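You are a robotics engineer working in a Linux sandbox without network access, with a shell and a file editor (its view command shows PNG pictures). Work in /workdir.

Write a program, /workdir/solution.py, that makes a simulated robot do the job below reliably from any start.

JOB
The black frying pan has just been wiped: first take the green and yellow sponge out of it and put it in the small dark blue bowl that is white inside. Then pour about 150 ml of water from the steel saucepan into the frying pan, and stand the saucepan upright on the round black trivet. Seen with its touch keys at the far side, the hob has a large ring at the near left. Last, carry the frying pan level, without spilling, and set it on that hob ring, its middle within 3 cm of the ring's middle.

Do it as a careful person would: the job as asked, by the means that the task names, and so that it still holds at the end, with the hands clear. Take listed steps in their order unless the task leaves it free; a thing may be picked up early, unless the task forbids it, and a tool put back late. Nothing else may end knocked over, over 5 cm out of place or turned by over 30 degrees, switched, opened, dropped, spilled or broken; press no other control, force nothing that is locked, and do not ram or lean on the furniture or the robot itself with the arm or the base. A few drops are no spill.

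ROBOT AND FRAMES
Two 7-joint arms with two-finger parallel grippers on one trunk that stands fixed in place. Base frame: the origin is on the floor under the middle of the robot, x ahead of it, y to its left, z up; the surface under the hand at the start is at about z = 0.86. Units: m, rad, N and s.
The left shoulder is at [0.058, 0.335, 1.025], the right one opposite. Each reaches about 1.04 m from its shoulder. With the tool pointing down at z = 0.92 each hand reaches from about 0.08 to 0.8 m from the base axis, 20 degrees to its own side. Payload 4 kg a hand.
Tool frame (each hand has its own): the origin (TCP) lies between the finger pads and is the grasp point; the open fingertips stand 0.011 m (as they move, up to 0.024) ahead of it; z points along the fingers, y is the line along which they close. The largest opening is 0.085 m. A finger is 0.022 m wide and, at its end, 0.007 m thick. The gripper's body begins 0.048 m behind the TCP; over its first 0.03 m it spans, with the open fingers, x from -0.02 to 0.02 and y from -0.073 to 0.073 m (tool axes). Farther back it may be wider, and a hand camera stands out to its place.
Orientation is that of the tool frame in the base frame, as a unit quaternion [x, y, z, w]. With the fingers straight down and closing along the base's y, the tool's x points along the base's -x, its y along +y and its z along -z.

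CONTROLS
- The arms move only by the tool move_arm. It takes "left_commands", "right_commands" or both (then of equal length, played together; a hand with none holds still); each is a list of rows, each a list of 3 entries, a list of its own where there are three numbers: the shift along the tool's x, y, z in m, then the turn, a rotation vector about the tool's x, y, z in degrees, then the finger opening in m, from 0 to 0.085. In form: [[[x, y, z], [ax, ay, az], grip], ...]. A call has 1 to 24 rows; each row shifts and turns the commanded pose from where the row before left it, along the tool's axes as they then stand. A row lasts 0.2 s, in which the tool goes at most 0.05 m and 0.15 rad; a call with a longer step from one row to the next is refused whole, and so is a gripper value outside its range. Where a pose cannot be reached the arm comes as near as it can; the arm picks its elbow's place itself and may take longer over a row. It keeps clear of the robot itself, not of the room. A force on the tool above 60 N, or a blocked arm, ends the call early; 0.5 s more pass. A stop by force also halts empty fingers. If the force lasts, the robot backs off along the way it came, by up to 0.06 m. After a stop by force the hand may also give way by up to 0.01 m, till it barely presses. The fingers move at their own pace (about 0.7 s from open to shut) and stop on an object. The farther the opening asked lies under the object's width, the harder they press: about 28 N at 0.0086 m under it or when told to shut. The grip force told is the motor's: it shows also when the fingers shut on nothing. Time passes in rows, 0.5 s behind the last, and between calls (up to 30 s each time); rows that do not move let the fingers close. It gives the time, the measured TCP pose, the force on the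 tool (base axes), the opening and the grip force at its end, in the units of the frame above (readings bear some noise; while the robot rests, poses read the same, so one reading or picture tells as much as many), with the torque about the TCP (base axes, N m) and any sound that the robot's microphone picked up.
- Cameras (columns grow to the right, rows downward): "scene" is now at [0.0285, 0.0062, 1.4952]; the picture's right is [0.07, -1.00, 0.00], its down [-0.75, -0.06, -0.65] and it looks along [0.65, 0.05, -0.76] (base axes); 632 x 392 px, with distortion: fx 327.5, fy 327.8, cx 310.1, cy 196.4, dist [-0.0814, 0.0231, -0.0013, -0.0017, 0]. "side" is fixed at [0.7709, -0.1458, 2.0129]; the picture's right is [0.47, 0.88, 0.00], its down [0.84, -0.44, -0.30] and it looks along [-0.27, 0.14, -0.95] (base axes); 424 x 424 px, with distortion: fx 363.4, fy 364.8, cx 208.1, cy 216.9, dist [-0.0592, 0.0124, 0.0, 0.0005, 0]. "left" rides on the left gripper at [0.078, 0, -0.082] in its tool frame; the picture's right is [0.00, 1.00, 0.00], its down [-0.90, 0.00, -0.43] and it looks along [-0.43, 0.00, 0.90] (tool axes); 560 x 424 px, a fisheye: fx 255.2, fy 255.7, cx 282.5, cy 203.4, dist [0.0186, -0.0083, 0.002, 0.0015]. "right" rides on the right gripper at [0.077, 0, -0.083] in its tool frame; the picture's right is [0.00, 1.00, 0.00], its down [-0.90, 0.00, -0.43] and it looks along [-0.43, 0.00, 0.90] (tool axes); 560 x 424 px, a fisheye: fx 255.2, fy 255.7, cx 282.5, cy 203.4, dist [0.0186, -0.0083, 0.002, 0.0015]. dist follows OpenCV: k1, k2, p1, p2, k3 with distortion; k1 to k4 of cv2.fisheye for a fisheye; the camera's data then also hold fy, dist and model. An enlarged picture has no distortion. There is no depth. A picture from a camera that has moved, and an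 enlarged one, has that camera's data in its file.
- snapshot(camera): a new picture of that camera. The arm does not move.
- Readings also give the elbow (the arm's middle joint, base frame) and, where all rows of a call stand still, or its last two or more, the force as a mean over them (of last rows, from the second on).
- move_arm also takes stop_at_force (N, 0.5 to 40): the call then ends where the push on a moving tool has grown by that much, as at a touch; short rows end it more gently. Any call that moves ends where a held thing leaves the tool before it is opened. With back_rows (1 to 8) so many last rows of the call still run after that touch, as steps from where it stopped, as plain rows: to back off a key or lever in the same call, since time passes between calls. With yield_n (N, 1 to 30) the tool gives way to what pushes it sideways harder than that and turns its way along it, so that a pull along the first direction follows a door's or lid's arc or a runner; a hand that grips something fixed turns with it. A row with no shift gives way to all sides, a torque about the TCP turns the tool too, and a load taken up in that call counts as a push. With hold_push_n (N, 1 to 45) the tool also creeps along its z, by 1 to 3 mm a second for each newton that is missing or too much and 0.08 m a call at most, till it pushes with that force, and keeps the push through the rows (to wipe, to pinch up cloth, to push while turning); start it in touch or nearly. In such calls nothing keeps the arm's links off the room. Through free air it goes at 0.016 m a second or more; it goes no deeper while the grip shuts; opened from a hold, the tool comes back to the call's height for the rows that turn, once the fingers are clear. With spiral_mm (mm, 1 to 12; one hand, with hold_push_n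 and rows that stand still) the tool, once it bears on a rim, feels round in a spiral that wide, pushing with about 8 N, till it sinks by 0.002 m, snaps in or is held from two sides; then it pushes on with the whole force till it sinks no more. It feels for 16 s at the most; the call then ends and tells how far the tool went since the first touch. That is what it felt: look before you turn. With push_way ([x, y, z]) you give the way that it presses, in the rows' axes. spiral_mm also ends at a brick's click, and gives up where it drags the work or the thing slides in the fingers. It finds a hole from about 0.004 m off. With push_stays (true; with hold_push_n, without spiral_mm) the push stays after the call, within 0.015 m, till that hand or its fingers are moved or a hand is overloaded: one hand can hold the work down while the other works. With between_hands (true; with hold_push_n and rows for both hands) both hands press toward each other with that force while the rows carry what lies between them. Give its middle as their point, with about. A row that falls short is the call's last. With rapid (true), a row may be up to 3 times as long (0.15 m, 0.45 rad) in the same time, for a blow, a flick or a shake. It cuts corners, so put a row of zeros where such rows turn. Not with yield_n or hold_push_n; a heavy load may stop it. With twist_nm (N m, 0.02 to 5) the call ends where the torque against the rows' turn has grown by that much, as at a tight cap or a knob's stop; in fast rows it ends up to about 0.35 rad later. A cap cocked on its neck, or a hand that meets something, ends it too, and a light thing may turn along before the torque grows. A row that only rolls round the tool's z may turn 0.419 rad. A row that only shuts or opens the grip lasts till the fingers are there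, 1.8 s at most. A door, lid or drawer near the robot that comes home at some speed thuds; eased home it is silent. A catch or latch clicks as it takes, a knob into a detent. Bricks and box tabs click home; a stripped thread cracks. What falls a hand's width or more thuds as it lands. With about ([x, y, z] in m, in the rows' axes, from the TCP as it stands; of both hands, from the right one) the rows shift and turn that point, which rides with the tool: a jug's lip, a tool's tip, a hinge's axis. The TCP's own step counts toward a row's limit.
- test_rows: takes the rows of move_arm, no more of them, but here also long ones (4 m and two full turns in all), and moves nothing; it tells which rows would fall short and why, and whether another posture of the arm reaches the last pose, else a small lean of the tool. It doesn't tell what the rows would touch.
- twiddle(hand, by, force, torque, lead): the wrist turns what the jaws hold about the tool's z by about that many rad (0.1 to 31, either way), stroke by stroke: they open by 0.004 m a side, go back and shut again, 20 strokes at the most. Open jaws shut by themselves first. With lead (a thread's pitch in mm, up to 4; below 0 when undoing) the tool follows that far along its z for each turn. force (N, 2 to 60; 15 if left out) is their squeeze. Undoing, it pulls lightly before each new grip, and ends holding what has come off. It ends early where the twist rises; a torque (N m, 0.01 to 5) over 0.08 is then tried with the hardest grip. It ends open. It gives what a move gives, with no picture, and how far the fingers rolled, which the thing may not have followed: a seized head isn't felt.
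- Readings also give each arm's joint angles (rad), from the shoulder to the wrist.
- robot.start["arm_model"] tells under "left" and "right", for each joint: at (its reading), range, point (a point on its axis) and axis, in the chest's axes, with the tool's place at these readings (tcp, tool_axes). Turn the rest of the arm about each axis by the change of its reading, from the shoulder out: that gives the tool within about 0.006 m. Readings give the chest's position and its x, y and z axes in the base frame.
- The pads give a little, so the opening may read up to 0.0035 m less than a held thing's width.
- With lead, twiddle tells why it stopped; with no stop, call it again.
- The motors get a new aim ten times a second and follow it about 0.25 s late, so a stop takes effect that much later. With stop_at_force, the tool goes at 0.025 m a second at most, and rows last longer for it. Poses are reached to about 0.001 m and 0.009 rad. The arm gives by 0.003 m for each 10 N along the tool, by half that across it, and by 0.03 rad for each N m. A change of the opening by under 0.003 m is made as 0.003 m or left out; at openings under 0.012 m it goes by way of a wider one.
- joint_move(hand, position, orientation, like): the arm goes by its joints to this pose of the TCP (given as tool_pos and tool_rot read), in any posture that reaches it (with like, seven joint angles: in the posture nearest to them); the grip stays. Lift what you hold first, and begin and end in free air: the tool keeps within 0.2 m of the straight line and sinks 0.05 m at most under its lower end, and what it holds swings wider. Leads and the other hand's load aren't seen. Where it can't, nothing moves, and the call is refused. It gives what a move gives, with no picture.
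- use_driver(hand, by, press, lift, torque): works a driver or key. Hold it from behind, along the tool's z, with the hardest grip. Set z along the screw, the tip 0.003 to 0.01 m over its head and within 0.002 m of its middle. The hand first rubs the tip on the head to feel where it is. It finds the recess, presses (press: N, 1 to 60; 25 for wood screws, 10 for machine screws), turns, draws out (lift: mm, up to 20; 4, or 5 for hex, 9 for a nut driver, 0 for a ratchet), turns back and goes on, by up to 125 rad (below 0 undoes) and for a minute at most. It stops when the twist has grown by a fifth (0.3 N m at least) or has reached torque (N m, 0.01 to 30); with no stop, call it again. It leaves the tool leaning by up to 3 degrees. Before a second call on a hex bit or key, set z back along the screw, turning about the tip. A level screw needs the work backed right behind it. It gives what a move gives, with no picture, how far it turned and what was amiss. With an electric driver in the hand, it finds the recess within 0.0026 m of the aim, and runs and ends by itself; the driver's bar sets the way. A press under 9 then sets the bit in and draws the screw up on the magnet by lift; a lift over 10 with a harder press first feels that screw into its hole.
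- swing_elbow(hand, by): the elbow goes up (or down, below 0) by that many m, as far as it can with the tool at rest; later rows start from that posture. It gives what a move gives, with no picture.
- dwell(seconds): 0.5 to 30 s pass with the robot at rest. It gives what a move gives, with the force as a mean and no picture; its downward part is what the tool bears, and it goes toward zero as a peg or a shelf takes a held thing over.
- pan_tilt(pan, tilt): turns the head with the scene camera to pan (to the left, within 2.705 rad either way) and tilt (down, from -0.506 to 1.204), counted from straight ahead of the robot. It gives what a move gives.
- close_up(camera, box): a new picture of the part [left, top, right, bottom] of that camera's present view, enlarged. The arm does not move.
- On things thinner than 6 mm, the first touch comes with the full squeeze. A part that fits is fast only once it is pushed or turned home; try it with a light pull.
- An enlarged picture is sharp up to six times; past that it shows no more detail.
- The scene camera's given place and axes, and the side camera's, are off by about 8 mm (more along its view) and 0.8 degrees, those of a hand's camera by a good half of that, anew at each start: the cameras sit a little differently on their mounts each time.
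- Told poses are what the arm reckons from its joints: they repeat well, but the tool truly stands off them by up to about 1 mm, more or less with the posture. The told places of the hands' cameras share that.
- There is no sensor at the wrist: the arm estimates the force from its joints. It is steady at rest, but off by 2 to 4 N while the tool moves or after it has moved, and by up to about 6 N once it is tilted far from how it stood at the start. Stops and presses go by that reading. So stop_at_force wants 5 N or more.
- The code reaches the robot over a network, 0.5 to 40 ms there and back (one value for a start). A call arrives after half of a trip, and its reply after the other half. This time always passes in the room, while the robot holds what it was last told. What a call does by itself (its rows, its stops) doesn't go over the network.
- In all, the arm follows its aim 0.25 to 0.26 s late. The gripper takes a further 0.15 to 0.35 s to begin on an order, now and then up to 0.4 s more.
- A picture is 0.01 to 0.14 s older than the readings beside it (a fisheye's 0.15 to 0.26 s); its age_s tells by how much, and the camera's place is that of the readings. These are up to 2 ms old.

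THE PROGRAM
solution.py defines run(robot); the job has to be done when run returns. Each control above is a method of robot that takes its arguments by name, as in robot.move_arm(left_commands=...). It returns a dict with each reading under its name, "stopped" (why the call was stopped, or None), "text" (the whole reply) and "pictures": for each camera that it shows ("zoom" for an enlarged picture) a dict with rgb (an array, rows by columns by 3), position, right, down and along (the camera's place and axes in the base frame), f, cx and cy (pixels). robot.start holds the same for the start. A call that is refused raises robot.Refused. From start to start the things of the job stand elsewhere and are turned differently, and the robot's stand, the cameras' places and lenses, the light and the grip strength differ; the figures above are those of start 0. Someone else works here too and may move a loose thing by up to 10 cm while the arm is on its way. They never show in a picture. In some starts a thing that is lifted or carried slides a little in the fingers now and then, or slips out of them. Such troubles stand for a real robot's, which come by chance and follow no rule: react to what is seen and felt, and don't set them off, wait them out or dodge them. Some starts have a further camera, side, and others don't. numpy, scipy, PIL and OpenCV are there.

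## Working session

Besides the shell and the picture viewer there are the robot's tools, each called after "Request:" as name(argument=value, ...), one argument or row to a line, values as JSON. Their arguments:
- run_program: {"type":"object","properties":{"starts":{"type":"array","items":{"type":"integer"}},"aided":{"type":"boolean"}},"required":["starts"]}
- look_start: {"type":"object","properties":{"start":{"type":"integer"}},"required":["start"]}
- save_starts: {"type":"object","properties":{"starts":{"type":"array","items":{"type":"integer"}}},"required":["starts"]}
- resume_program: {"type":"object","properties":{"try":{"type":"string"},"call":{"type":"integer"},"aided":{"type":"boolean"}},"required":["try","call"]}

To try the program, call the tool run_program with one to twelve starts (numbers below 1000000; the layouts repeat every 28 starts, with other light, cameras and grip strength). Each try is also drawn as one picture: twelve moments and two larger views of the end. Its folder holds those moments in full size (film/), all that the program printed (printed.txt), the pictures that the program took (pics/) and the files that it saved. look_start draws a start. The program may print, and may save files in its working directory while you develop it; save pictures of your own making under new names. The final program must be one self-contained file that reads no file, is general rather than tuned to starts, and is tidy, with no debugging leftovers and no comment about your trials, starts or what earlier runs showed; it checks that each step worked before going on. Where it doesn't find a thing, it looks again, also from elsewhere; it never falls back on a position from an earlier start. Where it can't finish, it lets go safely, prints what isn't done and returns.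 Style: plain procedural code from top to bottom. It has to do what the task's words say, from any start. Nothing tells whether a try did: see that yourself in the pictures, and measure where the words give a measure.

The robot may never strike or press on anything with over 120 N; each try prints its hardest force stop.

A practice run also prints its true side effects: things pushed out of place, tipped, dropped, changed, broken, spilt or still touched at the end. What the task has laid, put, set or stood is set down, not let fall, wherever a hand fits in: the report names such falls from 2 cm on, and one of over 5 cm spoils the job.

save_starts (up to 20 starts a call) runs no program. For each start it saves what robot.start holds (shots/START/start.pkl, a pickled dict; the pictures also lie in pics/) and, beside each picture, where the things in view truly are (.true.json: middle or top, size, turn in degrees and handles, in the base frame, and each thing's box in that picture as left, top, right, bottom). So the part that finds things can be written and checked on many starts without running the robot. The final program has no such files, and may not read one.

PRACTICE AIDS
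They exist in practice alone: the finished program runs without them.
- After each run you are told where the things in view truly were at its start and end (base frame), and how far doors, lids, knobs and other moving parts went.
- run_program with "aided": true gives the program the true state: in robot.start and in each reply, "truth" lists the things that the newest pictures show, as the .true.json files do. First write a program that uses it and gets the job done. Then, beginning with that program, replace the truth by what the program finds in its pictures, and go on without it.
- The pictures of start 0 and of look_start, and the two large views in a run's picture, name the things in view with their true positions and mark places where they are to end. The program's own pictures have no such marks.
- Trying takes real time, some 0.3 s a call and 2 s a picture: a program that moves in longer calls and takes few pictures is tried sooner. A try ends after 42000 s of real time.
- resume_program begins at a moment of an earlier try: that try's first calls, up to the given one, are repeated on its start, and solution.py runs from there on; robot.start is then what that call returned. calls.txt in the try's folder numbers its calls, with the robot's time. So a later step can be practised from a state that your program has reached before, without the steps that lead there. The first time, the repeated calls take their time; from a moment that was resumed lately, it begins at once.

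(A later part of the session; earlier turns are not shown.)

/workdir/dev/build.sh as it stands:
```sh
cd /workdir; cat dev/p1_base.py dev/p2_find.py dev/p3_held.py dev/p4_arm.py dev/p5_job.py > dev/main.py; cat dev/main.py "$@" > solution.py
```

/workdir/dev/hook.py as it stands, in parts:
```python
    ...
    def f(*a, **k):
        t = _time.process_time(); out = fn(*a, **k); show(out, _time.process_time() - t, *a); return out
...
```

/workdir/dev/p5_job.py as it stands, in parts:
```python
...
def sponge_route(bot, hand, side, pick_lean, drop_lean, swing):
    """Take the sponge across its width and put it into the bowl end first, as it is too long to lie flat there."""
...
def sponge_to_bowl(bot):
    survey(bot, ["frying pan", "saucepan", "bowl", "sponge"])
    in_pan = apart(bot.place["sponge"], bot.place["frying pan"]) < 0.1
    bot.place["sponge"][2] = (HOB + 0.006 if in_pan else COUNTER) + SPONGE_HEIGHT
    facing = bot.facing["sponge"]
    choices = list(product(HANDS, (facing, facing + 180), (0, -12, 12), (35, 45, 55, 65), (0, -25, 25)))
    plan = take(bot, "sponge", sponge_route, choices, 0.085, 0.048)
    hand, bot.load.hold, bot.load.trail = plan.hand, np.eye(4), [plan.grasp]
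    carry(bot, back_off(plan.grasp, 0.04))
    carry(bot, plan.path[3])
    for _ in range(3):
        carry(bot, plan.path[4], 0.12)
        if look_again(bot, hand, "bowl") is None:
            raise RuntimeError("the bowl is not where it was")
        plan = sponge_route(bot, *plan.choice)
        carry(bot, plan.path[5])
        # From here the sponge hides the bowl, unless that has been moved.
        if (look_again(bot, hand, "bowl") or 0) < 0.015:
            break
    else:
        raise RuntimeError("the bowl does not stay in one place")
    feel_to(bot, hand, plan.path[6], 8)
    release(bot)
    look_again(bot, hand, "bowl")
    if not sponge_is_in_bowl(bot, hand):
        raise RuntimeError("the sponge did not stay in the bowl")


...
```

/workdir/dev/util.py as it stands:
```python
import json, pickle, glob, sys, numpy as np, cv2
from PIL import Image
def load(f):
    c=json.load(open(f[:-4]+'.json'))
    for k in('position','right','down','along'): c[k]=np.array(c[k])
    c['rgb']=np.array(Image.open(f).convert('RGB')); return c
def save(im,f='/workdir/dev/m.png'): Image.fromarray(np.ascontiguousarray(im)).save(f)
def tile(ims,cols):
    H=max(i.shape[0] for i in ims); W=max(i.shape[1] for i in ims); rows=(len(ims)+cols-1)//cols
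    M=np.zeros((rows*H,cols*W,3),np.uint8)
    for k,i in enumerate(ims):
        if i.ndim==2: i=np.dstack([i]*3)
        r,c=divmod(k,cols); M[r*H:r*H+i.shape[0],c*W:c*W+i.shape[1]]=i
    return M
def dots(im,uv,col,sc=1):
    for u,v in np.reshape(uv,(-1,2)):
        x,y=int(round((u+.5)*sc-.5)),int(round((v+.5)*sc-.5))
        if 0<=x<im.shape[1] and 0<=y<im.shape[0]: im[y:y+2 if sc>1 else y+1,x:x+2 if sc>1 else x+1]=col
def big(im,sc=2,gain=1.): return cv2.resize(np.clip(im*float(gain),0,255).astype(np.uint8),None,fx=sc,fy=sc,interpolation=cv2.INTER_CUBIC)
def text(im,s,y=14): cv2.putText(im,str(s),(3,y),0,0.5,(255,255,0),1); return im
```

Request:
run_program(
  starts=[56,58,60,61,62,63,64,65,67,68],
  aided=true,
)

```text
start 56: the program ran to its end; ended at 47 s after 18 calls; force stops 0; side effects: sponge is still touched; picture: runs/018_start56/film.png
truly, at the start (base frame, m): sponge middle [0.596, 0.075, 0.886]; navy flowered bowl middle [0.939, 0.106, 0.89], turned 13.0 degrees; saucepan middle [0.59, -0.303, 0.909], turned -90.0 degrees; frying pan middle [0.621, 0.145, 0.903], turned 70.0 degrees; trivet top [0.331, -0.236, 0.878], turned -46.0 degrees; hob back right ring top [0.398, 0.37, 0.866], turned 90.0 degrees; trivet middle [0.331, -0.236, 0.869], turned -46.0 degrees; hob one zone key middle [0.764, 0.232, 0.866], slid to -0.0 (shut 0.0, open 0.002); hob plus key middle [0.764, 0.172, 0.866], slid to -0.0 (shut 0.0, open 0.002); hob two zone key middle [0.764, 0.272, 0.866], slid to -0.0 (shut 0.0, open 0.002); hob minus key middle [0.764, 0.132, 0.866], slid to -0.0 (shut 0.0, open 0.002); hob three zone key middle [0.764, 0.312, 0.866], slid to -0.0 (shut 0.0, open 0.002); hob power key middle [0.764, 0.092,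 0.866], slid to -0.0 (shut 0.0, open 0.002)
truly, at the end (base frame, m): sponge middle [0.782, 0.149, 1.022]; navy flowered bowl middle [0.939, 0.106, 0.89], turned 13.0 degrees; saucepan middle [0.59, -0.303, 0.909], turned -90.0 degrees; frying pan middle [0.621, 0.145, 0.903], turned 70.0 degrees; trivet top [0.331, -0.236, 0.878], turned -46.0 degrees; hob back right ring top [0.398, 0.37, 0.866], turned 90.0 degrees; hob minus key middle [0.764, 0.132, 0.866], slid to -0.0 (shut 0.0, open 0.002); hob plus key middle [0.764, 0.172, 0.866], slid to -0.0 (shut 0.0, open 0.002); hob power key middle [0.764, 0.092, 0.866], slid to -0.0 (shut 0.0, open 0.002); hob one zone key middle [0.764, 0.232, 0.866], slid to -0.0 (shut 0.0, open 0.002); hob two zone key middle [0.764, 0.272, 0.866], slid to -0.0 (shut 0.0, open 0.002); hob three zone key middle [0.764, 0.312, 0.866], slid to -0.0 (shut 0.0, open 0.002); hob four zone key middle [0.764, 0.352, 0.866], slid to -0.0 (shut 0.0, open 0.002); meat pie middle [0.447, -0.692, 0.881], turned 90.0 degrees; pastry brush middle [0.28, -0.617, 0.869], turned 90.0 degrees; flour bag middle [0.527, -0.921, 0.946], turned 134.0 degrees
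truly, parts that move: hob one zone key slides from 0 (shut) to 2 (open) mm: -0 at the start, -0 to -0 on the way, -0 at the end; hob plus key slides from 0 (shut) to 2 (open) mm: -0 at the start, -0 to -0 on the way, -0 at the end; hob two zone key slides from 0 (shut) to 2 (open) mm: -0 at the start, -0 to -0 on the way, -0 at the end; hob minus key slides from 0 (shut) to 2 (open) mm: -0 at the start, -0 to -0 on the way, -0 at the end; hob three zone key slides from 0 (shut) to 2 (open) mm: -0 at the start, -0 to -0 on the way, -0 at the end; hob power key slides from 0 (shut) to 2 (open) mm: -0 at the start, -0 to -0 on the way, -0 at the end; hob four zone key slides from 0 (shut) to 2 (open) mm: -0 at the start, -0 to -0 on the way, -0 at the end
Traceback (most recent call last):
  File "solution.py", line 1006, in run
    _run(robot)
    ~~~~^^^^^^^
  File "solution.py", line 1105, in _run
    try: _run0(robot)
         ~~~~~^^^^^^^
  File "solution.py", line 943, in run
    if attempt(bot, *steps[0]):
       ~~~~~~~^^^^^^^^^^^^^^^^
  File "solution.py", line 726, in attempt
    action(bot)
    ~~~~~~^^^^^
  File "solution.py", line 775, in sponge_to_bowl
    plan = sponge_route(bot, *plan.choice)
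                              ^^^^^^^^^^^
AttributeError: 'types.SimpleNamespace' object has no attribute 'choice'

start 58: the program ran to its end; ended at 135 s after 57 calls; force stops 0; side effects: saucepan tipped; saucepan is still touched; picture: runs/018_start58/film.png
truly, at the start (base frame, m): sponge middle [0.596, 0.025, 0.886]; navy flowered bowl middle [0.891, -0.307, 0.89], turned 50.0 degrees; saucepan middle [0.59, -0.353, 0.909], turned -90.0 degrees; frying pan middle [0.621, 0.095, 0.903], turned 70.0 degrees; trivet top [0.358, -0.259, 0.878], turned -98.0 degrees; hob back right ring top [0.398, 0.32, 0.866], turned 90.0 degrees; trivet middle [0.358, -0.259, 0.869], turned -98.0 degrees; meat pie middle [0.448, -0.522, 0.881], turned 90.0 degrees
truly, at the end (base frame, m): sponge middle [0.905, -0.306, 0.915]; navy flowered bowl middle [0.891, -0.307, 0.89], turned 50.0 degrees; saucepan middle [0.689, 0.142, 1.027], turned 75.0 degrees; frying pan middle [0.621, 0.096, 0.903], turned 70.0 degrees; trivet top [0.358, -0.259, 0.878], turned -98.0 degrees; hob back right ring top [0.398, 0.32, 0.866], turned 90.0 degrees; hob minus key middle [0.764, 0.082, 0.866], slid to -0.0 (shut 0.0, open 0.002); hob plus key middle [0.764, 0.122, 0.866], slid to -0.0 (shut 0.0, open 0.002); hob power key middle [0.764, 0.042, 0.866], slid to -0.0 (shut 0.0, open 0.002); hob one zone key middle [0.764, 0.182, 0.866], slid to -0.0 (shut 0.0, open 0.002); hob two zone key middle [0.764, 0.222, 0.866], slid to -0.0 (shut 0.0, open 0.002); hob three zone key middle [0.764, 0.262, 0.866], slid to -0.0 (shut 0.0, open 0.002); hob four zone key middle [0.764, 0.302, 0.866], slid to -0.0 (shut 0.0, open 0.002)
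truly, parts that move: hob power key slides from 0 (shut) to 2 (open) mm: -0 at the start, -0 to -0 on the way, -0 at the end; hob minus key slides from 0 (shut) to 2 (open) mm: -0 at the start, -0 to -0 on the way, -0 at the end; hob plus key slides from 0 (shut) to 2 (open) mm: -0 at the start, -0 to -0 on the way, -0 at the end; hob one zone key slides from 0 (shut) to 2 (open) mm: -0 at the start, -0 to -0 on the way, -0 at the end; hob two zone key slides from 0 (shut) to 2 (open) mm: -0 at the start, -0 to -0 on the way, -0 at the end; hob three zone key slides from 0 (shut) to 2 (open) mm: -0 at the start, -0 to -0 on the way, -0 at the end; hob four zone key slides from 0 (shut) to 2 (open) mm: -0 at the start, -0 to -0 on the way, -0 at the end
Traceback (most recent call last):
  File "solution.py", line 1006, in run
    _run(robot)
    ~~~~^^^^^^^
  File "solution.py", line 1105, in _run
    try: _run0(robot)
         ~~~~~^^^^^^^
  File "solution.py", line 943, in run
    if attempt(bot, *steps[0]):
       ~~~~~~~^^^^^^^^^^^^^^^^
  File "solution.py", line 726, in attempt
    action(bot)
    ~~~~~~^^^^^
  File "solution.py", line 1086, in pour_and_stand
    _zoom(bot, cams, pan, "start")
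    ~~~~~^^^^^^^^^^^^^^^^^^^^^^^^^
  File "solution.py", line 1040, in _zoom
    _Z.append((camera, tag, r["time_s"], cv2.imencode(".jpg", r["pictures"]["zoom"]["rgb"], [1, 92])[1]))
                            ~^^^^^^^^^^
KeyError: 'time_s'

start 60: the program ran to its end; ended at 134 s after 54 calls; force stops 0; side effects: saucepan tipped; saucepan is still touched; picture: runs/018_start60/film.png
truly, at the start (base frame, m): sponge middle [0.546, -0.025, 0.886]; navy flowered bowl middle [0.797, -0.381, 0.89], turned -135.0 degrees; saucepan middle [0.54, -0.403, 0.909], turned -90.0 degrees; frying pan middle [0.571, 0.045, 0.903], turned 70.0 degrees; trivet top [0.254, -0.3, 0.878], turned 177.0 degrees; hob back right ring top [0.348, 0.27, 0.866], turned 90.0 degrees; trivet middle [0.254, -0.3, 0.869], turned 177.0 degrees
truly, at the end (base frame, m): sponge middle [0.81, -0.379, 0.915]; navy flowered bowl middle [0.798, -0.38, 0.89], turned -133.0 degrees; saucepan middle [0.647, 0.09, 1.054], turned 73.0 degrees; frying pan middle [0.571, 0.045, 0.903], turned 70.0 degrees; trivet top [0.254, -0.3, 0.878], turned 177.0 degrees; hob back right ring top [0.348, 0.27, 0.866], turned 90.0 degrees; hob minus key middle [0.714, 0.032, 0.866], slid to -0.0 (shut 0.0, open 0.002); hob plus key middle [0.714, 0.072, 0.866], slid to -0.0 (shut 0.0, open 0.002); hob power key middle [0.714, -0.008, 0.866], slid to -0.0 (shut 0.0, open 0.002); hob one zone key middle [0.714, 0.132, 0.866], slid to -0.0 (shut 0.0, open 0.002); hob two zone key middle [0.714, 0.172, 0.866], slid to -0.0 (shut 0.0, open 0.002); hob three zone key middle [0.714, 0.212, 0.866], slid to -0.0 (shut 0.0, open 0.002); hob four zone key middle [0.714, 0.252, 0.866], slid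 to -0.0 (shut 0.0, open 0.002)
truly, parts that move: hob power key slides from 0 (shut) to 2 (open) mm: -0 at the start, -0 to -0 on the way, -0 at the end; hob minus key slides from 0 (shut) to 2 (open) mm: -0 at the start, -0 to -0 on the way, -0 at the end; hob plus key slides from 0 (shut) to 2 (open) mm: -0 at the start, -0 to -0 on the way, -0 at the end; hob one zone key slides from 0 (shut) to 2 (open) mm: -0 at the start, -0 to -0 on the way, -0 at the end; hob two zone key slides from 0 (shut) to 2 (open) mm: -0 at the start, -0 to -0 on the way, -0 at the end; hob three zone key slides from 0 (shut) to 2 (open) mm: -0 at the start, -0 to -0 on the way, -0 at the end; hob four zone key slides from 0 (shut) to 2 (open) mm: -0 at the start, -0 to -0 on the way, -0 at the end
Traceback (most recent call last):
  File "solution.py", line 1006, in run
    _run(robot)
    ~~~~^^^^^^^
  File "solution.py", line 1105, in _run
    try: _run0(robot)
         ~~~~~^^^^^^^
  File "solution.py", line 943, in run
    if attempt(bot, *steps[0]):
       ~~~~~~~^^^^^^^^^^^^^^^^
  File "solution.py", line 726, in attempt
    action(bot)
    ~~~~~~^^^^^
  File "solution.py", line 1086, in pour_and_stand
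    _zoom(bot, cams, pan, "start")
    ~~~~~^^^^^^^^^^^^^^^^^^^^^^^^^
  File "solution.py", line 1040, in _zoom
    _Z.append((camera, tag, r["time_s"], cv2.imencode(".jpg", r["pictures"]["zoom"]["rgb"], [1, 92])[1]))
                            ~^^^^^^^^^^
KeyError: 'time_s'

start 61: the program ran to its end; ended at 138 s after 55 calls; force stops 0; side effects: saucepan tipped; saucepan is still touched; picture: runs/018_start61/film.png
truly, at the start (base frame, m): sponge middle [0.546, -0.025, 0.886]; navy flowered bowl middle [0.811, -0.447, 0.89], turned -56.0 degrees; saucepan middle [0.54, -0.403, 0.909], turned -90.0 degrees; frying pan middle [0.571, 0.045, 0.903], turned 70.0 degrees; trivet top [0.308, -0.346, 0.878], turned -46.0 degrees; hob back right ring top [0.348, 0.27, 0.866], turned 90.0 degrees; trivet middle [0.308, -0.346, 0.869], turned -46.0 degrees; meat pie middle [0.398, -0.572, 0.881], turned 90.0 degrees
truly, at the end (base frame, m): sponge middle [0.823, -0.449, 0.914]; navy flowered bowl middle [0.811, -0.447, 0.89], turned -56.0 degrees; saucepan middle [0.653, 0.092, 1.063], turned 74.0 degrees; frying pan middle [0.571, 0.045, 0.903], turned 70.0 degrees; trivet top [0.308, -0.346, 0.878], turned -46.0 degrees; hob back right ring top [0.348, 0.27, 0.866], turned 90.0 degrees; hob minus key middle [0.714, 0.032, 0.866], slid to -0.0 (shut 0.0, open 0.002); hob plus key middle [0.714, 0.072, 0.866], slid to -0.0 (shut 0.0, open 0.002); hob power key middle [0.714, -0.008, 0.866], slid to -0.0 (shut 0.0, open 0.002); hob one zone key middle [0.714, 0.132, 0.866], slid to -0.0 (shut 0.0, open 0.002); hob two zone key middle [0.714, 0.172, 0.866], slid to -0.0 (shut 0.0, open 0.002); hob four zone key middle [0.714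, 0.252, 0.866], slid to -0.0 (shut 0.0, open 0.002); hob three zone key middle [0.714, 0.212, 0.866], slid to -0.0 (shut 0.0, open 0.002)
truly, parts that move: hob power key slides from 0 (shut) to 2 (open) mm: -0 at the start, -0 to -0 on the way, -0 at the end; hob minus key slides from 0 (shut) to 2 (open) mm: -0 at the start, -0 to -0 on the way, -0 at the end; hob plus key slides from 0 (shut) to 2 (open) mm: -0 at the start, -0 to -0 on the way, -0 at the end; hob one zone key slides from 0 (shut) to 2 (open) mm: -0 at the start, -0 to -0 on the way, -0 at the end; hob two zone key slides from 0 (shut) to 2 (open) mm: -0 at the start, -0 to -0 on the way, -0 at the end; hob three zone key slides from 0 (shut) to 2 (open) mm: -0 at the start, -0 to -0 on the way, -0 at the end; hob four zone key slides from 0 (shut) to 2 (open) mm: -0 at the start, -0 to -0 on the way, -0 at the end
Traceback (most recent call last):
  File "solution.py", line 1006, in run
    _run(robot)
    ~~~~^^^^^^^
  File "solution.py", line 1105, in _run
    try: _run0(robot)
         ~~~~~^^^^^^^
  File "solution.py", line 943, in run
    if attempt(bot, *steps[0]):
       ~~~~~~~^^^^^^^^^^^^^^^^
  File "solution.py", line 726, in attempt
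    action(bot)
    ~~~~~~^^^^^
  File "solution.py", line 1086, in pour_and_stand
    _zoom(bot, cams, pan, "start")
    ~~~~~^^^^^^^^^^^^^^^^^^^^^^^^^
  File "solution.py", line 1040, in _zoom
    _Z.append((camera, tag, r["time_s"], cv2.imencode(".jpg", r["pictures"]["zoom"]["rgb"], [1, 92])[1]))
                            ~^^^^^^^^^^
KeyError: 'time_s'

start 62: the program ran to its end; ended at 164 s after 60 calls; force stops 0; side effects: none; picture: runs/018_start62/film.png
truly, at the start (base frame, m): sponge middle [0.596, 0.075, 0.886]; navy flowered bowl middle [0.982, -0.171, 0.89], turned 135.0 degrees; saucepan middle [0.59, -0.303, 0.909], turned -90.0 degrees; frying pan middle [0.621, 0.145, 0.903], turned 70.0 degrees; trivet top [0.374, -0.263, 0.878], turned 78.0 degrees; hob back right ring top [0.398, 0.37, 0.866], turned 90.0 degrees; trivet middle [0.374, -0.263, 0.869], turned 78.0 degrees; meat pie middle [0.448, -0.472, 0.881], turned 90.0 degrees
truly, at the end (base frame, m): sponge middle [0.997, -0.168, 0.916]; navy flowered bowl middle [0.982, -0.171, 0.89], turned 135.0 degrees; saucepan middle [0.59, -0.307, 0.909], turned -92.0 degrees; frying pan middle [0.623, 0.145, 0.903], turned 70.0 degrees; trivet top [0.374, -0.263, 0.878], turned 78.0 degrees; hob back right ring top [0.398, 0.37, 0.866], turned 90.0 degrees; trivet middle [0.374, -0.263, 0.869], turned 78.0 degrees; meat pie middle [0.448, -0.472, 0.881], turned 90.0 degrees; hob four zone key middle [0.764, 0.352, 0.866], slid to -0.0 (shut 0.0, open 0.002); hob three zone key middle [0.764, 0.312, 0.866], slid to -0.0 (shut 0.0, open 0.002); hob two zone key middle [0.764, 0.272, 0.866], slid to -0.0 (shut 0.0, open 0.002); hob one zone key middle [0.764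, 0.232, 0.866], slid to -0.0 (shut 0.0, open 0.002); hob plus key middle [0.764, 0.172, 0.866], slid to -0.0 (shut 0.0, open 0.002); hob minus key middle [0.764, 0.132, 0.866], slid to -0.0 (shut 0.0, open 0.002); hob power key middle [0.764, 0.092, 0.866], slid to -0.0 (shut 0.0, open 0.002); fork middle [0.75, -0.615, 0.866], turned 90.0 degrees
truly, parts that move: hob one zone key slides from 0 (shut) to 2 (open) mm: -0 at the start, -0 to -0 on the way, -0 at the end; hob two zone key slides from 0 (shut) to 2 (open) mm: -0 at the start, -0 to -0 on the way, -0 at the end; hob three zone key slides from 0 (shut) to 2 (open) mm: -0 at the start, -0 to -0 on the way, -0 at the end; hob four zone key slides from 0 (shut) to 2 (open) mm: -0 at the start, -0 to -0 on the way, -0 at the end; hob power key slides from 0 (shut) to 2 (open) mm: -0 at the start, -0 to -0 on the way, -0 at the end; hob minus key slides from 0 (shut) to 2 (open) mm: -0 at the start, -0 to -0 on the way, -0 at the end; hob plus key slides from 0 (shut) to 2 (open) mm: -0 at the start, -0 to -0 on the way, -0 at the end
While pouring the water and standing the saucepan on the trivet: stopped in row 23 (right hand): the arm was blocked; the commanded pose is now the measured one.
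real 763

start 63: the program ran to its end; ended at 161 s after 67 calls; force stops 0; side effects: none; picture: runs/018_start63/film.png
truly, at the start (base frame, m): sponge middle [0.646, 0.025, 0.886]; navy flowered bowl middle [0.963, -0.33, 0.89], turned 71.0 degrees; saucepan middle [0.64, -0.353, 0.909], turned -90.0 degrees; frying pan middle [0.671, 0.095, 0.903], turned 70.0 degrees; trivet top [0.423, -0.274, 0.878], turned 8.0 degrees; hob back right ring top [0.448, 0.32, 0.866], turned 90.0 degrees; trivet middle [0.423, -0.274, 0.869], turned 8.0 degrees; meat pie middle [0.498, -0.522, 0.881], turned 90.0 degrees; hob plus key middle [0.814, 0.122, 0.866], slid to -0.0 (shut 0.0, open 0.002); hob minus key middle [0.814, 0.082, 0.866], slid to -0.0 (shut 0.0, open 0.002)
truly, at the end (base frame, m): sponge middle [0.975, -0.33, 0.915]; navy flowered bowl middle [0.963, -0.33, 0.89], turned 71.0 degrees; saucepan middle [0.719, -0.331, 0.909], turned -83.0 degrees; frying pan middle [0.671, 0.095, 0.903], turned 70.0 degrees; trivet top [0.423, -0.274, 0.878], turned 8.0 degrees; hob back right ring top [0.448, 0.32, 0.866], turned 90.0 degrees; trivet middle [0.423, -0.274, 0.869], turned 8.0 degrees; hob four zone key middle [0.814, 0.302, 0.866], slid to -0.0 (shut 0.0, open 0.002); hob three zone key middle [0.814, 0.262, 0.866], slid to -0.0 (shut 0.0, open 0.002); hob two zone key middle [0.814, 0.222, 0.866], slid to -0.0 (shut 0.0, open 0.002); meat pie middle [0.498, -0.522, 0.881], turned 90.0 degrees; hob one zone key middle [0.814, 0.182, 0.866], slid to -0.0 (shut 0.0, open 0.002); hob plus key middle [0.814, 0.122, 0.866], slid to -0.0 (shut 0.0, open 0.002); hob minus key middle [0.814, 0.082, 0.866], slid to -0.0 (shut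 0.0, open 0.002); hob power key middle [0.814, 0.042, 0.866], slid to -0.0 (shut 0.0, open 0.002); fork middle [0.8, -0.665, 0.866], turned 90.0 degrees
truly, parts that move: hob plus key slides from 0 (shut) to 2 (open) mm: -0 at the start, -0 to -0 on the way, -0 at the end; hob minus key slides from 0 (shut) to 2 (open) mm: -0 at the start, -0 to -0 on the way, -0 at the end; hob one zone key slides from 0 (shut) to 2 (open) mm: -0 at the start, -0 to -0 on the way, -0 at the end; hob two zone key slides from 0 (shut) to 2 (open) mm: -0 at the start, -0 to -0 on the way, -0 at the end; hob power key slides from 0 (shut) to 2 (open) mm: -0 at the start, -0 to -0 on the way, -0 at the end; hob three zone key slides from 0 (shut) to 2 (open) mm: -0 at the start, -0 to -0 on the way, -0 at the end; hob four zone key slides from 0 (shut) to 2 (open) mm: -0 at the start, -0 to -0 on the way, -0 at the end
While pouring the water and standing the saucepan on the trivet: stopped in row 11 (right hand): the held thing left the tool; the commanded pose is now the measured one.
While pouring the water and standing the saucepan on the trivet: the saucepan has slid too far in the fingers.
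real 572

start 64: the program ran to its end; ended at 47 s after 18 calls; force stops 0; side effects: sponge is still touched; picture: runs/018_start64/film.png
truly, at the start (base frame, m): sponge middle [0.546, -0.026, 0.886]; navy flowered bowl middle [0.931, -0.039, 0.89], turned -8.0 degrees; saucepan middle [0.54, -0.403, 0.909], turned -90.0 degrees; frying pan middle [0.571, 0.045, 0.903], turned 70.0 degrees; trivet top [0.265, -0.284, 0.878], turned -174.0 degrees; hob back right ring top [0.348, 0.27, 0.866], turned 90.0 degrees; trivet middle [0.265, -0.284, 0.869], turned -174.0 degrees; hob one zone key middle [0.714, 0.132, 0.866], slid to -0.0 (shut 0.0, open 0.002); hob plus key middle [0.714, 0.072, 0.866], slid to -0.0 (shut 0.0, open 0.002); hob two zone key middle [0.714, 0.172, 0.866], slid to -0.0 (shut 0.0, open 0.002); hob minus key middle [0.714, 0.032, 0.866], slid to -0.0 (shut 0.0, open 0.002); hob three zone key middle [0.714, 0.212, 0.866], slid to -0.0 (shut 0.0, open 0.002); hob power key middle [0.714, -0.008, 0.866], slid to -0.0 (shut 0.0, open 0.002)
truly, at the end (base frame, m): sponge middle [0.776, -0.095, 1.024]; navy flowered bowl middle [0.931, -0.039, 0.89], turned -8.0 degrees; saucepan middle [0.54, -0.403, 0.909], turned -90.0 degrees; frying pan middle [0.571, 0.045, 0.903], turned 70.0 degrees; trivet top [0.265, -0.284, 0.878], turned -174.0 degrees; hob back right ring top [0.348, 0.27, 0.866], turned 90.0 degrees; hob power key middle [0.714, -0.008, 0.866], slid to -0.0 (shut 0.0, open 0.002); hob minus key middle [0.714, 0.032, 0.866], slid to -0.0 (shut 0.0, open 0.002); hob plus key middle [0.714, 0.072, 0.866], slid to -0.0 (shut 0.0, open 0.002); hob one zone key middle [0.714, 0.132, 0.866], slid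 to -0.0 (shut 0.0, open 0.002); hob two zone key middle [0.714, 0.172, 0.866], slid to -0.0 (shut 0.0, open 0.002); hob three zone key middle [0.714, 0.212, 0.866], slid to -0.0 (shut 0.0, open 0.002); hob four zone key middle [0.714, 0.252, 0.866], slid to -0.0 (shut 0.0, open 0.002)
truly, parts that move: hob one zone key slides from 0 (shut) to 2 (open) mm: -0 at the start, -0 to -0 on the way, -0 at the end; hob plus key slides from 0 (shut) to 2 (open) mm: -0 at the start, -0 to -0 on the way, -0 at the end; hob two zone key slides from 0 (shut) to 2 (open) mm: -0 at the start, -0 to -0 on the way, -0 at the end; hob minus key slides from 0 (shut) to 2 (open) mm: -0 at the start, -0 to -0 on the way, -0 at the end; hob three zone key slides from 0 (shut) to 2 (open) mm: -0 at the start, -0 to -0 on the way, -0 at the end; hob power key slides from 0 (shut) to 2 (open) mm: -0 at the start, -0 to -0 on the way, -0 at the end; hob four zone key slides from 0 (shut) to 2 (open) mm: -0 at the start, -0 to -0 on the way, -0 at the end
Traceback (most recent call last):
  File "solution.py", line 1006, in run
    _run(robot)
    ~~~~^^^^^^^
  File "solution.py", line 1105, in _run
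    try: _run0(robot)
         ~~~~~^^^^^^^
  File "solution.py", line 943, in run
    if attempt(bot, *steps[0]):
       ~~~~~~~^^^^^^^^^^^^^^^^
  File "solution.py", line 726, in attempt
    action(bot)
    ~~~~~~^^^^^
  File "solution.py", line 775, in sponge_to_bowl
    plan = sponge_route(bot, *plan.choice)
                              ^^^^^^^^^^^
AttributeError: 'types.SimpleNamespace' object has no attribute 'choice'

start 65: the program ran to its end; ended at 187 s after 76 calls; force stops 0; side effects: saucepan tipped; saucepan is still touched; picture: runs/018_start65/film.png
truly, at the start (base frame, m): sponge middle [0.596, 0.025, 0.886]; navy flowered bowl middle [0.915, -0.185, 0.89], turned -113.0 degrees; saucepan middle [0.59, -0.353, 0.909], turned -90.0 degrees; frying pan middle [0.621, 0.095, 0.903], turned 70.0 degrees; trivet top [0.317, -0.241, 0.878], turned 167.0 degrees; hob back right ring top [0.398, 0.32, 0.866], turned 90.0 degrees; trivet middle [0.317, -0.241, 0.869], turned 167.0 degrees; hob plus key middle [0.764, 0.122, 0.866], slid to -0.0 (shut 0.0, open 0.002); hob minus key middle [0.764, 0.082, 0.866], slid to -0.0 (shut 0.0, open 0.002); hob one zone key middle [0.764, 0.182, 0.866], slid to -0.0 (shut 0.0, open 0.002); hob power key middle [0.764, 0.042, 0.866], slid to -0.0 (shut 0.0, open 0.002); hob two zone key middle [0.764, 0.222, 0.866], slid to -0.0 (shut 0.0, open 0.002); hob three zone key middle [0.764, 0.262, 0.866], slid to -0.0 (shut 0.0, open 0.002); hob four zone key middle [0.764, 0.302, 0.866], slid to -0.0 (shut 0.0, open 0.002)
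truly, at the end (base frame, m): sponge middle [0.935, -0.19, 0.916]; navy flowered bowl middle [0.921, -0.189, 0.89], turned -124.0 degrees; saucepan middle [0.629, 0.095, 1.016], turned 73.0 degrees; frying pan middle [0.621, 0.095, 0.903], turned 70.0 degrees; trivet top [0.317, -0.241, 0.878], turned 167.0 degrees; hob back right ring top [0.398, 0.32, 0.866], turned 90.0 degrees; hob power key middle [0.764, 0.042, 0.866], slid to -0.0 (shut 0.0, open 0.002); hob minus key middle [0.764, 0.082, 0.866], slid to -0.0 (shut 0.0, open 0.002); hob plus key middle [0.764, 0.122, 0.866], slid to -0.0 (shut 0.0, open 0.002); hob one zone key middle [0.764, 0.182, 0.866], slid to -0.0 (shut 0.0, open 0.002); hob two zone key middle [0.764, 0.222, 0.866], slid to -0.0 (shut 0.0, open 0.002); hob four zone key middle [0.764, 0.302, 0.866], slid to -0.0 (shut 0.0, open 0.002); hob three zone key middle [0.764, 0.262, 0.866], slid to -0.0 (shut 0.0, open 0.002)
truly, parts that move: hob plus key slides from 0 (shut) to 2 (open) mm: -0 at the start, -0 to -0 on the way, -0 at the end; hob minus key slides from 0 (shut) to 2 (open) mm: -0 at the start, -0 to -0 on the way, -0 at the end; hob one zone key slides from 0 (shut) to 2 (open) mm: -0 at the start, -0 to -0 on the way, -0 at the end; hob power key slides from 0 (shut) to 2 (open) mm: -0 at the start, -0 to -0 on the way, -0 at the end; hob two zone key slides from 0 (shut) to 2 (open) mm: -0 at the start, -0 to -0 on the way, -0 at the end; hob three zone key slides from 0 (shut) to 2 (open) mm: -0 at the start, -0 to -0 on the way, -0 at the end; hob four zone key slides from 0 (shut) to 2 (open) mm: -0 at the start, -0 to -0 on the way, -0 at the end
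While putting the sponge in the bowl: the bowl is not where it was.
Traceback (most recent call last):
  File "solution.py", line 1006, in run
    _run(robot)
    ~~~~^^^^^^^
  File "solution.py", line 1105, in _run
    try: _run0(robot)
         ~~~~~^^^^^^^
  File "solution.py", line 943, in run
    if attempt(bot, *steps[0]):
       ~~~~~~~^^^^^^^^^^^^^^^^
  File "solution.py", line 726, in attempt
    action(bot)
    ~~~~~~^^^^^
  File "solution.py", line 1086, in pour_and_stand
    _zoom(bot, cams, pan, "start")
    ~~~~~^^^^^^^^^^^^^^^^^^^^^^^^^
  File "solution.py", line 1040, in _zoom
    _Z.append((camera, tag, r["time_s"], cv2.imencode(".jpg", r["pictures"]["zoom"]["rgb"], [1, 92])[1]))
                            ~^^^^^^^^^^
KeyError: 'time_s'

start 67: the program ran to its end; ended at 173 s after 75 calls; force stops 0; side effects: pan is still touched; picture: runs/018_start67/film.png
truly, at the start (base frame, m): sponge middle [0.596, 0.025, 0.886]; navy flowered bowl middle [0.923, -0.379, 0.89], turned -20.0 degrees; saucepan middle [0.59, -0.353, 0.909], turned -90.0 degrees; frying pan middle [0.621, 0.095, 0.903], turned 70.0 degrees; trivet top [0.363, -0.302, 0.878], turned 175.0 degrees; hob back right ring top [0.398, 0.32, 0.866], turned 90.0 degrees; trivet middle [0.363, -0.302, 0.869], turned 175.0 degrees; meat pie middle [0.448, -0.522, 0.881], turned 90.0 degrees
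truly, at the end (base frame, m): sponge middle [0.943, -0.365, 0.915]; navy flowered bowl middle [0.93, -0.369, 0.89], turned -4.0 degrees; saucepan middle [0.592, -0.352, 0.909], turned -92.0 degrees; frying pan middle [0.404, 0.74, 1.132], turned 112.0 degrees; trivet top [0.363, -0.302, 0.878], turned 175.0 degrees; hob back right ring top [0.398, 0.32, 0.866], turned 90.0 degrees; meat pie middle [0.447, -0.742, 0.881], turned 90.0 degrees; pastry brush middle [0.28, -0.667, 0.869], turned 90.0 degrees; meat pie middle [0.448, -0.522, 0.881], turned 90.0 degrees; flour bag middle [0.527, -0.971, 0.946], turned 134.0 degrees
truly, parts that move: hob one zone key slides from 0 (shut) to 2 (open) mm: -0 at the start, -0 to -0 on the way, -0 at the end; hob two zone key slides from 0 (shut) to 2 (open) mm: -0 at the start, -0 to -0 on the way, -0 at the end; hob three zone key slides from 0 (shut) to 2 (open) mm: -0 at the start, -0 to -0 on the way, -0 at the end; hob four zone key slides from 0 (shut) to 2 (open) mm: -0 at the start, -0 to -0 on the way, -0 at the end; hob power key slides from 0 (shut) to 2 (open) mm: -0 at the start, -0 to -0 on the way, -0 at the end; hob minus key slides from 0 (shut) to 2 (open) mm: -0 at the start, -0 to -0 on the way, -0 at the end; hob plus key slides from 0 (shut) to 2 (open) mm: -0 at the start, -0 to -0 on the way, -0 at the end
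While pouring the water and standing the saucepan on the trivet: the saucepan has slid too far in the fingers.
While pouring the water and standing the saucepan on the trivet: cannot find the frying pan.
While pouring the water and standing the saucepan on the trivet: cannot find the frying pan.
real 571

start 68: the program ran to its end; ended at 138 s after 58 calls; force stops 0; side effects: saucepan tipped; saucepan is still touched; picture: runs/018_start68/film.png
truly, at the start (base frame, m): sponge middle [0.546, 0.025, 0.886]; navy flowered bowl middle [0.838, -0.31, 0.89], turned 108.0 degrees; saucepan middle [0.54, -0.353, 0.909], turned -90.0 degrees; frying pan middle [0.571, 0.095, 0.903], turned 70.0 degrees; trivet top [0.251, -0.328, 0.878], turned 87.0 degrees; hob back right ring top [0.348, 0.32, 0.866], turned 90.0 degrees; trivet middle [0.251, -0.328, 0.869], turned 87.0 degrees; meat pie middle [0.398, -0.522, 0.881], turned 90.0 degrees
truly, at the end (base frame, m): sponge middle [0.852, -0.309, 0.915]; navy flowered bowl middle [0.838, -0.31, 0.89], turned 108.0 degrees; saucepan middle [0.654, 0.163, 1.04], turned 79.0 degrees; frying pan middle [0.577, 0.1, 0.903], turned 70.0 degrees; trivet top [0.251, -0.328, 0.878], turned 87.0 degrees; hob back right ring top [0.348, 0.32, 0.866], turned 90.0 degrees; hob plus key middle [0.714, 0.122, 0.866], slid to -0.0 (shut 0.0, open 0.002); hob minus key middle [0.714, 0.082, 0.866], slid to -0.0 (shut 0.0, open 0.002); hob one zone key middle [0.714, 0.182, 0.866], slid to -0.0 (shut 0.0, open 0.002); hob power key middle [0.714, 0.042, 0.866], slid to -0.0 (shut 0.0, open 0.002); hob two zone key middle [0.714, 0.222, 0.866], slid to -0.0 (shut 0.0, open 0.002); hob three zone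 key middle [0.714, 0.262, 0.866], slid to -0.0 (shut 0.0, open 0.002); hob four zone key middle [0.714, 0.302, 0.866], slid to -0.0 (shut 0.0, open 0.002)
truly, parts that move: hob power key slides from 0 (shut) to 2 (open) mm: -0 at the start, -0 to -0 on the way, -0 at the end; hob minus key slides from 0 (shut) to 2 (open) mm: -0 at the start, -0 to -0 on the way, -0 at the end; hob plus key slides from 0 (shut) to 2 (open) mm: -0 at the start, -0 to -0 on the way, -0 at the end; hob one zone key slides from 0 (shut) to 2 (open) mm: -0 at the start, -0 to -0 on the way, -0 at the end; hob two zone key slides from 0 (shut) to 2 (open) mm: -0 at the start, -0 to -0 on the way, -0 at the end; hob three zone key slides from 0 (shut) to 2 (open) mm: -0 at the start, -0 to -0 on the way, -0 at the end; hob four zone key slides from 0 (shut) to 2 (open) mm: -0 at the start, -0 to -0 on the way, -0 at the end
Traceback (most recent call last):
  File "solution.py", line 1006, in run
    _run(robot)
    ~~~~^^^^^^^
  File "solution.py", line 1105, in _run
    try: _run0(robot)
         ~~~~~^^^^^^^
  File "solution.py", line 943, in run
    if attempt(bot, *steps[0]):
       ~~~~~~~^^^^^^^^^^^^^^^^
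  File "solution.py", line 726, in attempt
    action(bot)
    ~~~~~~^^^^^
  File "solution.py", line 1086, in pour_and_stand
    _zoom(bot, cams, pan, "start")
    ~~~~~^^^^^^^^^^^^^^^^^^^^^^^^^
  File "solution.py", line 1040, in _zoom
    _Z.append((camera, tag, r["time_s"], cv2.imencode(".jpg", r["pictures"]["zoom"]["rgb"], [1, 92])[1]))
                            ~^^^^^^^^^^
KeyError: 'time_s'
```

```bash
cd /workdir; ls -l --time-style=full-iso runs/018*/solution.py runs/018*/log.txt | awk '{print substr($7,1,8),$9}' | paste - -; for s in 56 64 65; do echo == $s; grep -E "bowl|feel|grip|While" runs/018_start$s/log.txt | head -14| cut -c1-130; done; for s in 58 60 61 62 63 65 67 68; do echo == $s; grep -E "held|touch|heel|While|feel.*True" runs/018_start$s/log.txt | cut -c1-140; done
```

```text
21:27:51 runs/018_start56/log.txt	21:25:51 runs/018_start56/solution.py
21:41:30 runs/018_start58/log.txt	21:25:53 runs/018_start58/solution.py
21:41:13 runs/018_start60/log.txt	21:25:31 runs/018_start60/solution.py
21:38:46 runs/018_start61/log.txt	21:25:31 runs/018_start61/solution.py
21:38:39 runs/018_start62/log.txt	21:25:55 runs/018_start62/solution.py
21:35:26 runs/018_start63/log.txt	21:25:52 runs/018_start63/solution.py
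21:27:29 runs/018_start64/log.txt	21:25:31 runs/018_start64/solution.py
21:41:29 runs/018_start65/log.txt	21:25:53 runs/018_start65/solution.py
21:35:02 runs/018_start67/log.txt	21:25:31 runs/018_start67/solution.py
21:40:34 runs/018_start68/log.txt	21:25:29 runs/018_start68/solution.py
== 56
  #0 scene bowl [('0.91', [18, -8]), ('0.52', [-329, -46])] 
  feel t 31.8 False left 0.8 mm [-0.4, -0.3, 1.5] None
  grip 0.048 0.0501 6.4 [0.326, 0.777, -0.082, 1.216, -0.157, 1.077, 1.257]
  #3 left bowl [('0.81', [4, 5]), ('0.33', [42, -97])] 
  #4 left bowl [('0.44', [29, 5]), ('0.35', [51, -17])] 
  #5 left bowl [('0.80', [3, 7]), ('0.32', [39, -95])] 
  File "solution.py", line 775, in sponge_to_bowl
== 64
  #0 scene bowl [('0.91', [7, 0]), ('0.54', [-382, 8])] 
  feel t 31.2 False left 1.0 mm [0.0, 2.0, 2.2] None
  grip 0.048 0.05 6.1 [0.452, 0.707, -0.066, 1.356, -0.169, 0.984, 1.161]
  #3 right bowl [('0.62', [1, -2]), ('0.22', [0, -79])] 
  #4 right bowl [('0.41', [30, 1]), ('0.34', [73, 18])] 
  #5 right bowl [('0.64', [0, -3]), ('0.21', [-1, -80])] 
  File "solution.py", line 775, in sponge_to_bowl
== 65
  #0 scene bowl [('0.86', [-3, 8]), ('0.45', [-318, 207])] 
  feel t 34.5 False left 0.9 mm [0.0, -1.2, 0.1] None
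  grip 0.048 0.0508 5.4 [0.431, 0.815, -0.044, 1.14, -0.185, 1.101, -1.958]
  #3 right bowl [('0.39', [8, 1]), ('0.24', [-68, 82])] 
While putting the sponge in the bowl: the bowl is not where it was.
  feel t 59.0 True left 12.8 mm [1.1, 0.9, 2.0] stopped in row 12 (right hand): the force on the tool changed by as much as was as
  grip 0.085 0.0848 0.0 [0.435, 0.803, -0.019, 1.164, -0.201, 1.087, -1.937]
  #4 scene bowl [('0.86', [-3, 8]), ('0.49', [-318, 202])] 
  feel t 88.0 False left 1.0 mm [1.4, 0.5, 1.0] None
  grip 0.048 0.0508 6.0 [0.422, 0.806, -0.049, 1.154, -0.173, 1.094, -1.958]
  #7 right bowl [('0.53', [8, -2]), ('0.25', [-67, 82])] 
  #8 right bowl [('0.46', [-3, 0]), ('0.43', [-5, -11])] 
  feel t 106.1 False left 2.2 mm [1.0, 1.9, 2.6] None
  grip 0.085 0.0852 0.0 [0.077, 1.061, -0.251, 0.771, 0.34, 0.553, -0.161]
== 58
  #11 t 92 held saucepan score 0.41 change 9.0 mm 2.5 deg z 71 tilt 2.5 true 3 foot 0.885 w 0.004 fz -9.8 ml 398 brim 43.1
  #12 t 105 held saucepan score 0.52 change 2.0 mm 0.6 deg z 71 tilt 0.6 true 1 foot 0.929 w 0.004 fz -11.0 ml 408 brim 42.7
  #13 t 116 held saucepan score 0.51 change 1.7 mm 1.7 deg z 72 tilt 23.8 true 25 foot 0.913 w 0.004 fz -9.6 ml 405 brim 42.8
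  feel t 124.6 True left 19.5 mm [1.6, -1.5, -9.3] stopped in row 3 (right hand): the force on the tool changed by as much as was asked; the
  touch at 0.8821661186831334
  #14 t 130 held saucepan score 0.46 change 2.0 mm 1.9 deg z 72 tilt 38.0 true 39 foot 0.862 w 0.0035 fz -10.5 ml 414 brim 42.4
  heel [0.05193902 0.03334563 0.88510576]
== 60
  #11 t 94 held saucepan score 0.38 change 6.3 mm 2.9 deg z 66 tilt 2.9 true 3 foot 0.885 w 0.004 fz -12.0 ml 219 brim 54.1
  #12 t 108 held saucepan score 0.43 change 9.2 mm 5.1 deg z 66 tilt 5.1 true 6 foot 0.908 w 0.004 fz -12.9 ml 462 brim 40.2
  #13 t 118 held saucepan score 0.49 change 0.9 mm 0.3 deg z 66 tilt 24.7 true 25 foot 0.911 w 0.0036 fz -12.2 ml 448 brim 40.8
  #14 t 128 held saucepan score 0.41 change 1.0 mm 0.5 deg z 67 tilt 34.5 true 35 foot 0.894 w 0.0036 fz -11.6 ml 468 brim 40.0
  heel [0.05036983 0.03287339 0.91513171]
== 61
  #11 t 96 held saucepan score 0.41 change 9.3 mm 3.4 deg z 72 tilt 3.4 true 3 foot 0.887 w 0.0036 fz -9.7 ml 255 brim 51.5
  #12 t 110 held saucepan score 0.41 change 7.8 mm 4.3 deg z 69 tilt 4.3 true 6 foot 0.912 w 0.0036 fz -9.1 ml 391 brim 43.5
  #13 t 120 held saucepan score 0.47 change 6.0 mm 1.6 deg z 66 tilt 25.5 true 26 foot 0.912 w 0.0036 fz -10.8 ml 427 brim 41.7
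  #14 t 129 held saucepan score 0.37 change 2.6 mm 0.2 deg z 67 tilt 35.9 true 37 foot 0.899 w 0.0036 fz -10.4 ml 411 brim 42.5
  heel [0.05034973 0.03258821 0.92234627]
== 62
  #11 t 93 held saucepan score 0.44 change 11.5 mm 0.8 deg z 80 tilt 0.8 true 3 foot 0.885 w 0.004 fz -10.8 ml 388 brim 43.6
  #12 t 108 held saucepan score 0.52 change 6.1 mm 2.3 deg z 73 tilt 2.3 true 4 foot 0.925 w 0.004 fz -11.4 ml 389 brim 43.6
  #13 t 118 held saucepan score 0.52 change 1.6 mm 0.7 deg z 72 tilt 25.6 true 26 foot 0.911 w 0.004 fz -9.9 ml 416 brim 42.3
While pouring the water and standing the saucepan on the trivet: stopped in row 23 (right hand): the arm was blocked; the commanded pose is 
  feel t 156.1 True left 7.3 mm [-2.4, -0.1, -6.4] stopped in row 12 (right hand): the force on the tool changed by as much as was asked; th
== 63
  #11 t 93 held saucepan score 0.49 change 13.3 mm 3.0 deg z 73 tilt 3.0 true 3 foot 0.886 w 0.0043 fz -8.4 ml 401 brim 43.0
While pouring the water and standing the saucepan on the trivet: stopped in row 11 (right hand): the held thing left the tool; the commanded
  #16 t 148 held saucepan score 0.45 change 16.2 mm 3.2 deg z 87 tilt 3.2 true 3 foot 0.885 w 0.0043 fz -7.1 ml 394 brim 43.3
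While pouring the water and standing the saucepan on the trivet: the saucepan has slid too far in the fingers.
== 65
While putting the sponge in the bowl: the bowl is not where it was.
  feel t 59.0 True left 12.8 mm [1.1, 0.9, 2.0] stopped in row 12 (right hand): the force on the tool changed by as much as was asked; the c
  #15 t 147 held saucepan score 0.39 change 10.3 mm 2.4 deg z 67 tilt 2.4 true 3 foot 0.885 w 0.0052 fz -9.4 ml 236 brim 52.8
  #16 t 161 held saucepan score 0.37 change 5.4 mm 4.3 deg z 66 tilt 4.3 true 6 foot 0.908 w 0.0056 fz -13.1 ml 395 brim 43.3
  #17 t 172 held saucepan score 0.39 change 2.9 mm 0.8 deg z 64 tilt 25.6 true 26 foot 0.91 w 0.0052 fz -11.0 ml 403 brim 42.9
  feel t 177.0 True left 2.0 mm [-0.3, 1.2, -7.4] stopped in row 5 (right hand): the force on the tool changed by as much as was asked; the 
  touch at 0.8640556921948791
  #18 t 181 held saucepan score 0.33 change 5.7 mm 1.2 deg z 62 tilt 38.1 true 38 foot 0.852 w 0.0048 fz -12.0 ml 403 brim 42.9
  heel [-0.01726761 -0.01372882  0.8767004 ]
== 67
  #13 t 98 held saucepan score 0.50 change 26.2 mm 0.9 deg z 99 tilt 0.9 true 0 foot 0.86 w 0.0068 fz -0.9 ml 406 brim 42.7
While pouring the water and standing the saucepan on the trivet: the saucepan has slid too far in the fingers.
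  feel t 100.4 True left 27.9 mm [0.7, -2.8, -4.8] stopped in row 3 (right hand): the force on the tool changed by as much as was asked; the
While pouring the water and standing the saucepan on the trivet: cannot find the frying pan.
While pouring the water and standing the saucepan on the trivet: cannot find the frying pan.
== 68
  #11 t 93 held saucepan score 0.42 change 10.2 mm 2.8 deg z 76 tilt 2.8 true 3 foot 0.887 w 0.0036 fz -11.2 ml 216 brim 54.3
  #12 t 107 held saucepan score 0.55 change 11.3 mm 4.9 deg z 74 tilt 4.9 true 6 foot 0.913 w 0.0039 fz -12.5 ml 377 brim 44.2
  #13 t 117 held saucepan score 0.59 change 1.5 mm 0.1 deg z 74 tilt 25.1 true 26 foot 0.915 w 0.0039 fz -11.8 ml 402 brim 43.0
  feel t 125.7 True left 24.7 mm [-0.6, -2.9, -9.6] stopped in row 3 (right hand): the force on the tool changed by as much as was asked; th
  touch at 0.8874970575168942
  #14 t 131 held saucepan score 0.53 change 3.3 mm 0.6 deg z 75 tilt 37.2 true 38 foot 0.873 w 0.0039 fz -11.9 ml 384 brim 43.8
  heel [0.06979589 0.05359489 0.89289664]
```

```bash
cd /workdir; python3 - <<'E'
s=open('dev/p5_job.py').read()
s=s.replace("""    hand, bot.load.hold, bot.load.trail = plan.hand, np.eye(4), [plan.grasp]""","""    hand, choice, bot.load.hold, bot.load.trail = plan.hand, plan.choice, np.eye(4), [plan.grasp]""")
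s=s.replace("plan = sponge_route(bot, *plan.choice)","plan = sponge_route(bot, *choice)")
open('dev/p5_job.py','w').write(s)
E
grep -n "" runs/018_start62/calls.txt | sed -n 44,56p; ls runs/018_start62/film; python3 - <<'E'
import sys; sys.path.insert(0,'/workdir/dev')
from util import *
fs=sorted(glob.glob('/workdir/runs/018_start62/film/*'))
ims=[np.array(Image.open(f).convert('RGB')) for f in fs if f.endswith(('png','jpg'))][7:10]
L=pickle.load(open('/workdir/runs/018_start58/log.pkl','rb')); ims+=[e['cam']['rgb'] for e in L[-2:]]
L=pickle.load(open('/workdir/runs/018_start56/log.pkl','rb')); ims+=[L[4]['cam']['rgb']]
save(tile(ims,3))
E
```

```text
44:44 113.0 s move_arm
45:45 116.6 s move_arm
46:46 118.1 s dwell
47:47 118.1 s snapshot
48:48 125.1 s move_arm
49:49 129.0 s move_arm
50:50 132.5 s move_arm
51:51 136.1 s move_arm
52:52 137.8 s move_arm
53:53 143.1 s move_arm
54:54 147.8 s move_arm
55:55 153.0 s move_arm
56:56 156.1 s move_arm
00_0s.png
01_16s.png
02_27s.png
03_43s.png
04_57s.png
05_62s.png
06_83s.png
07_100s.png
08_113s.png
09_132s.png
10_153s.png
11_164s.png
```

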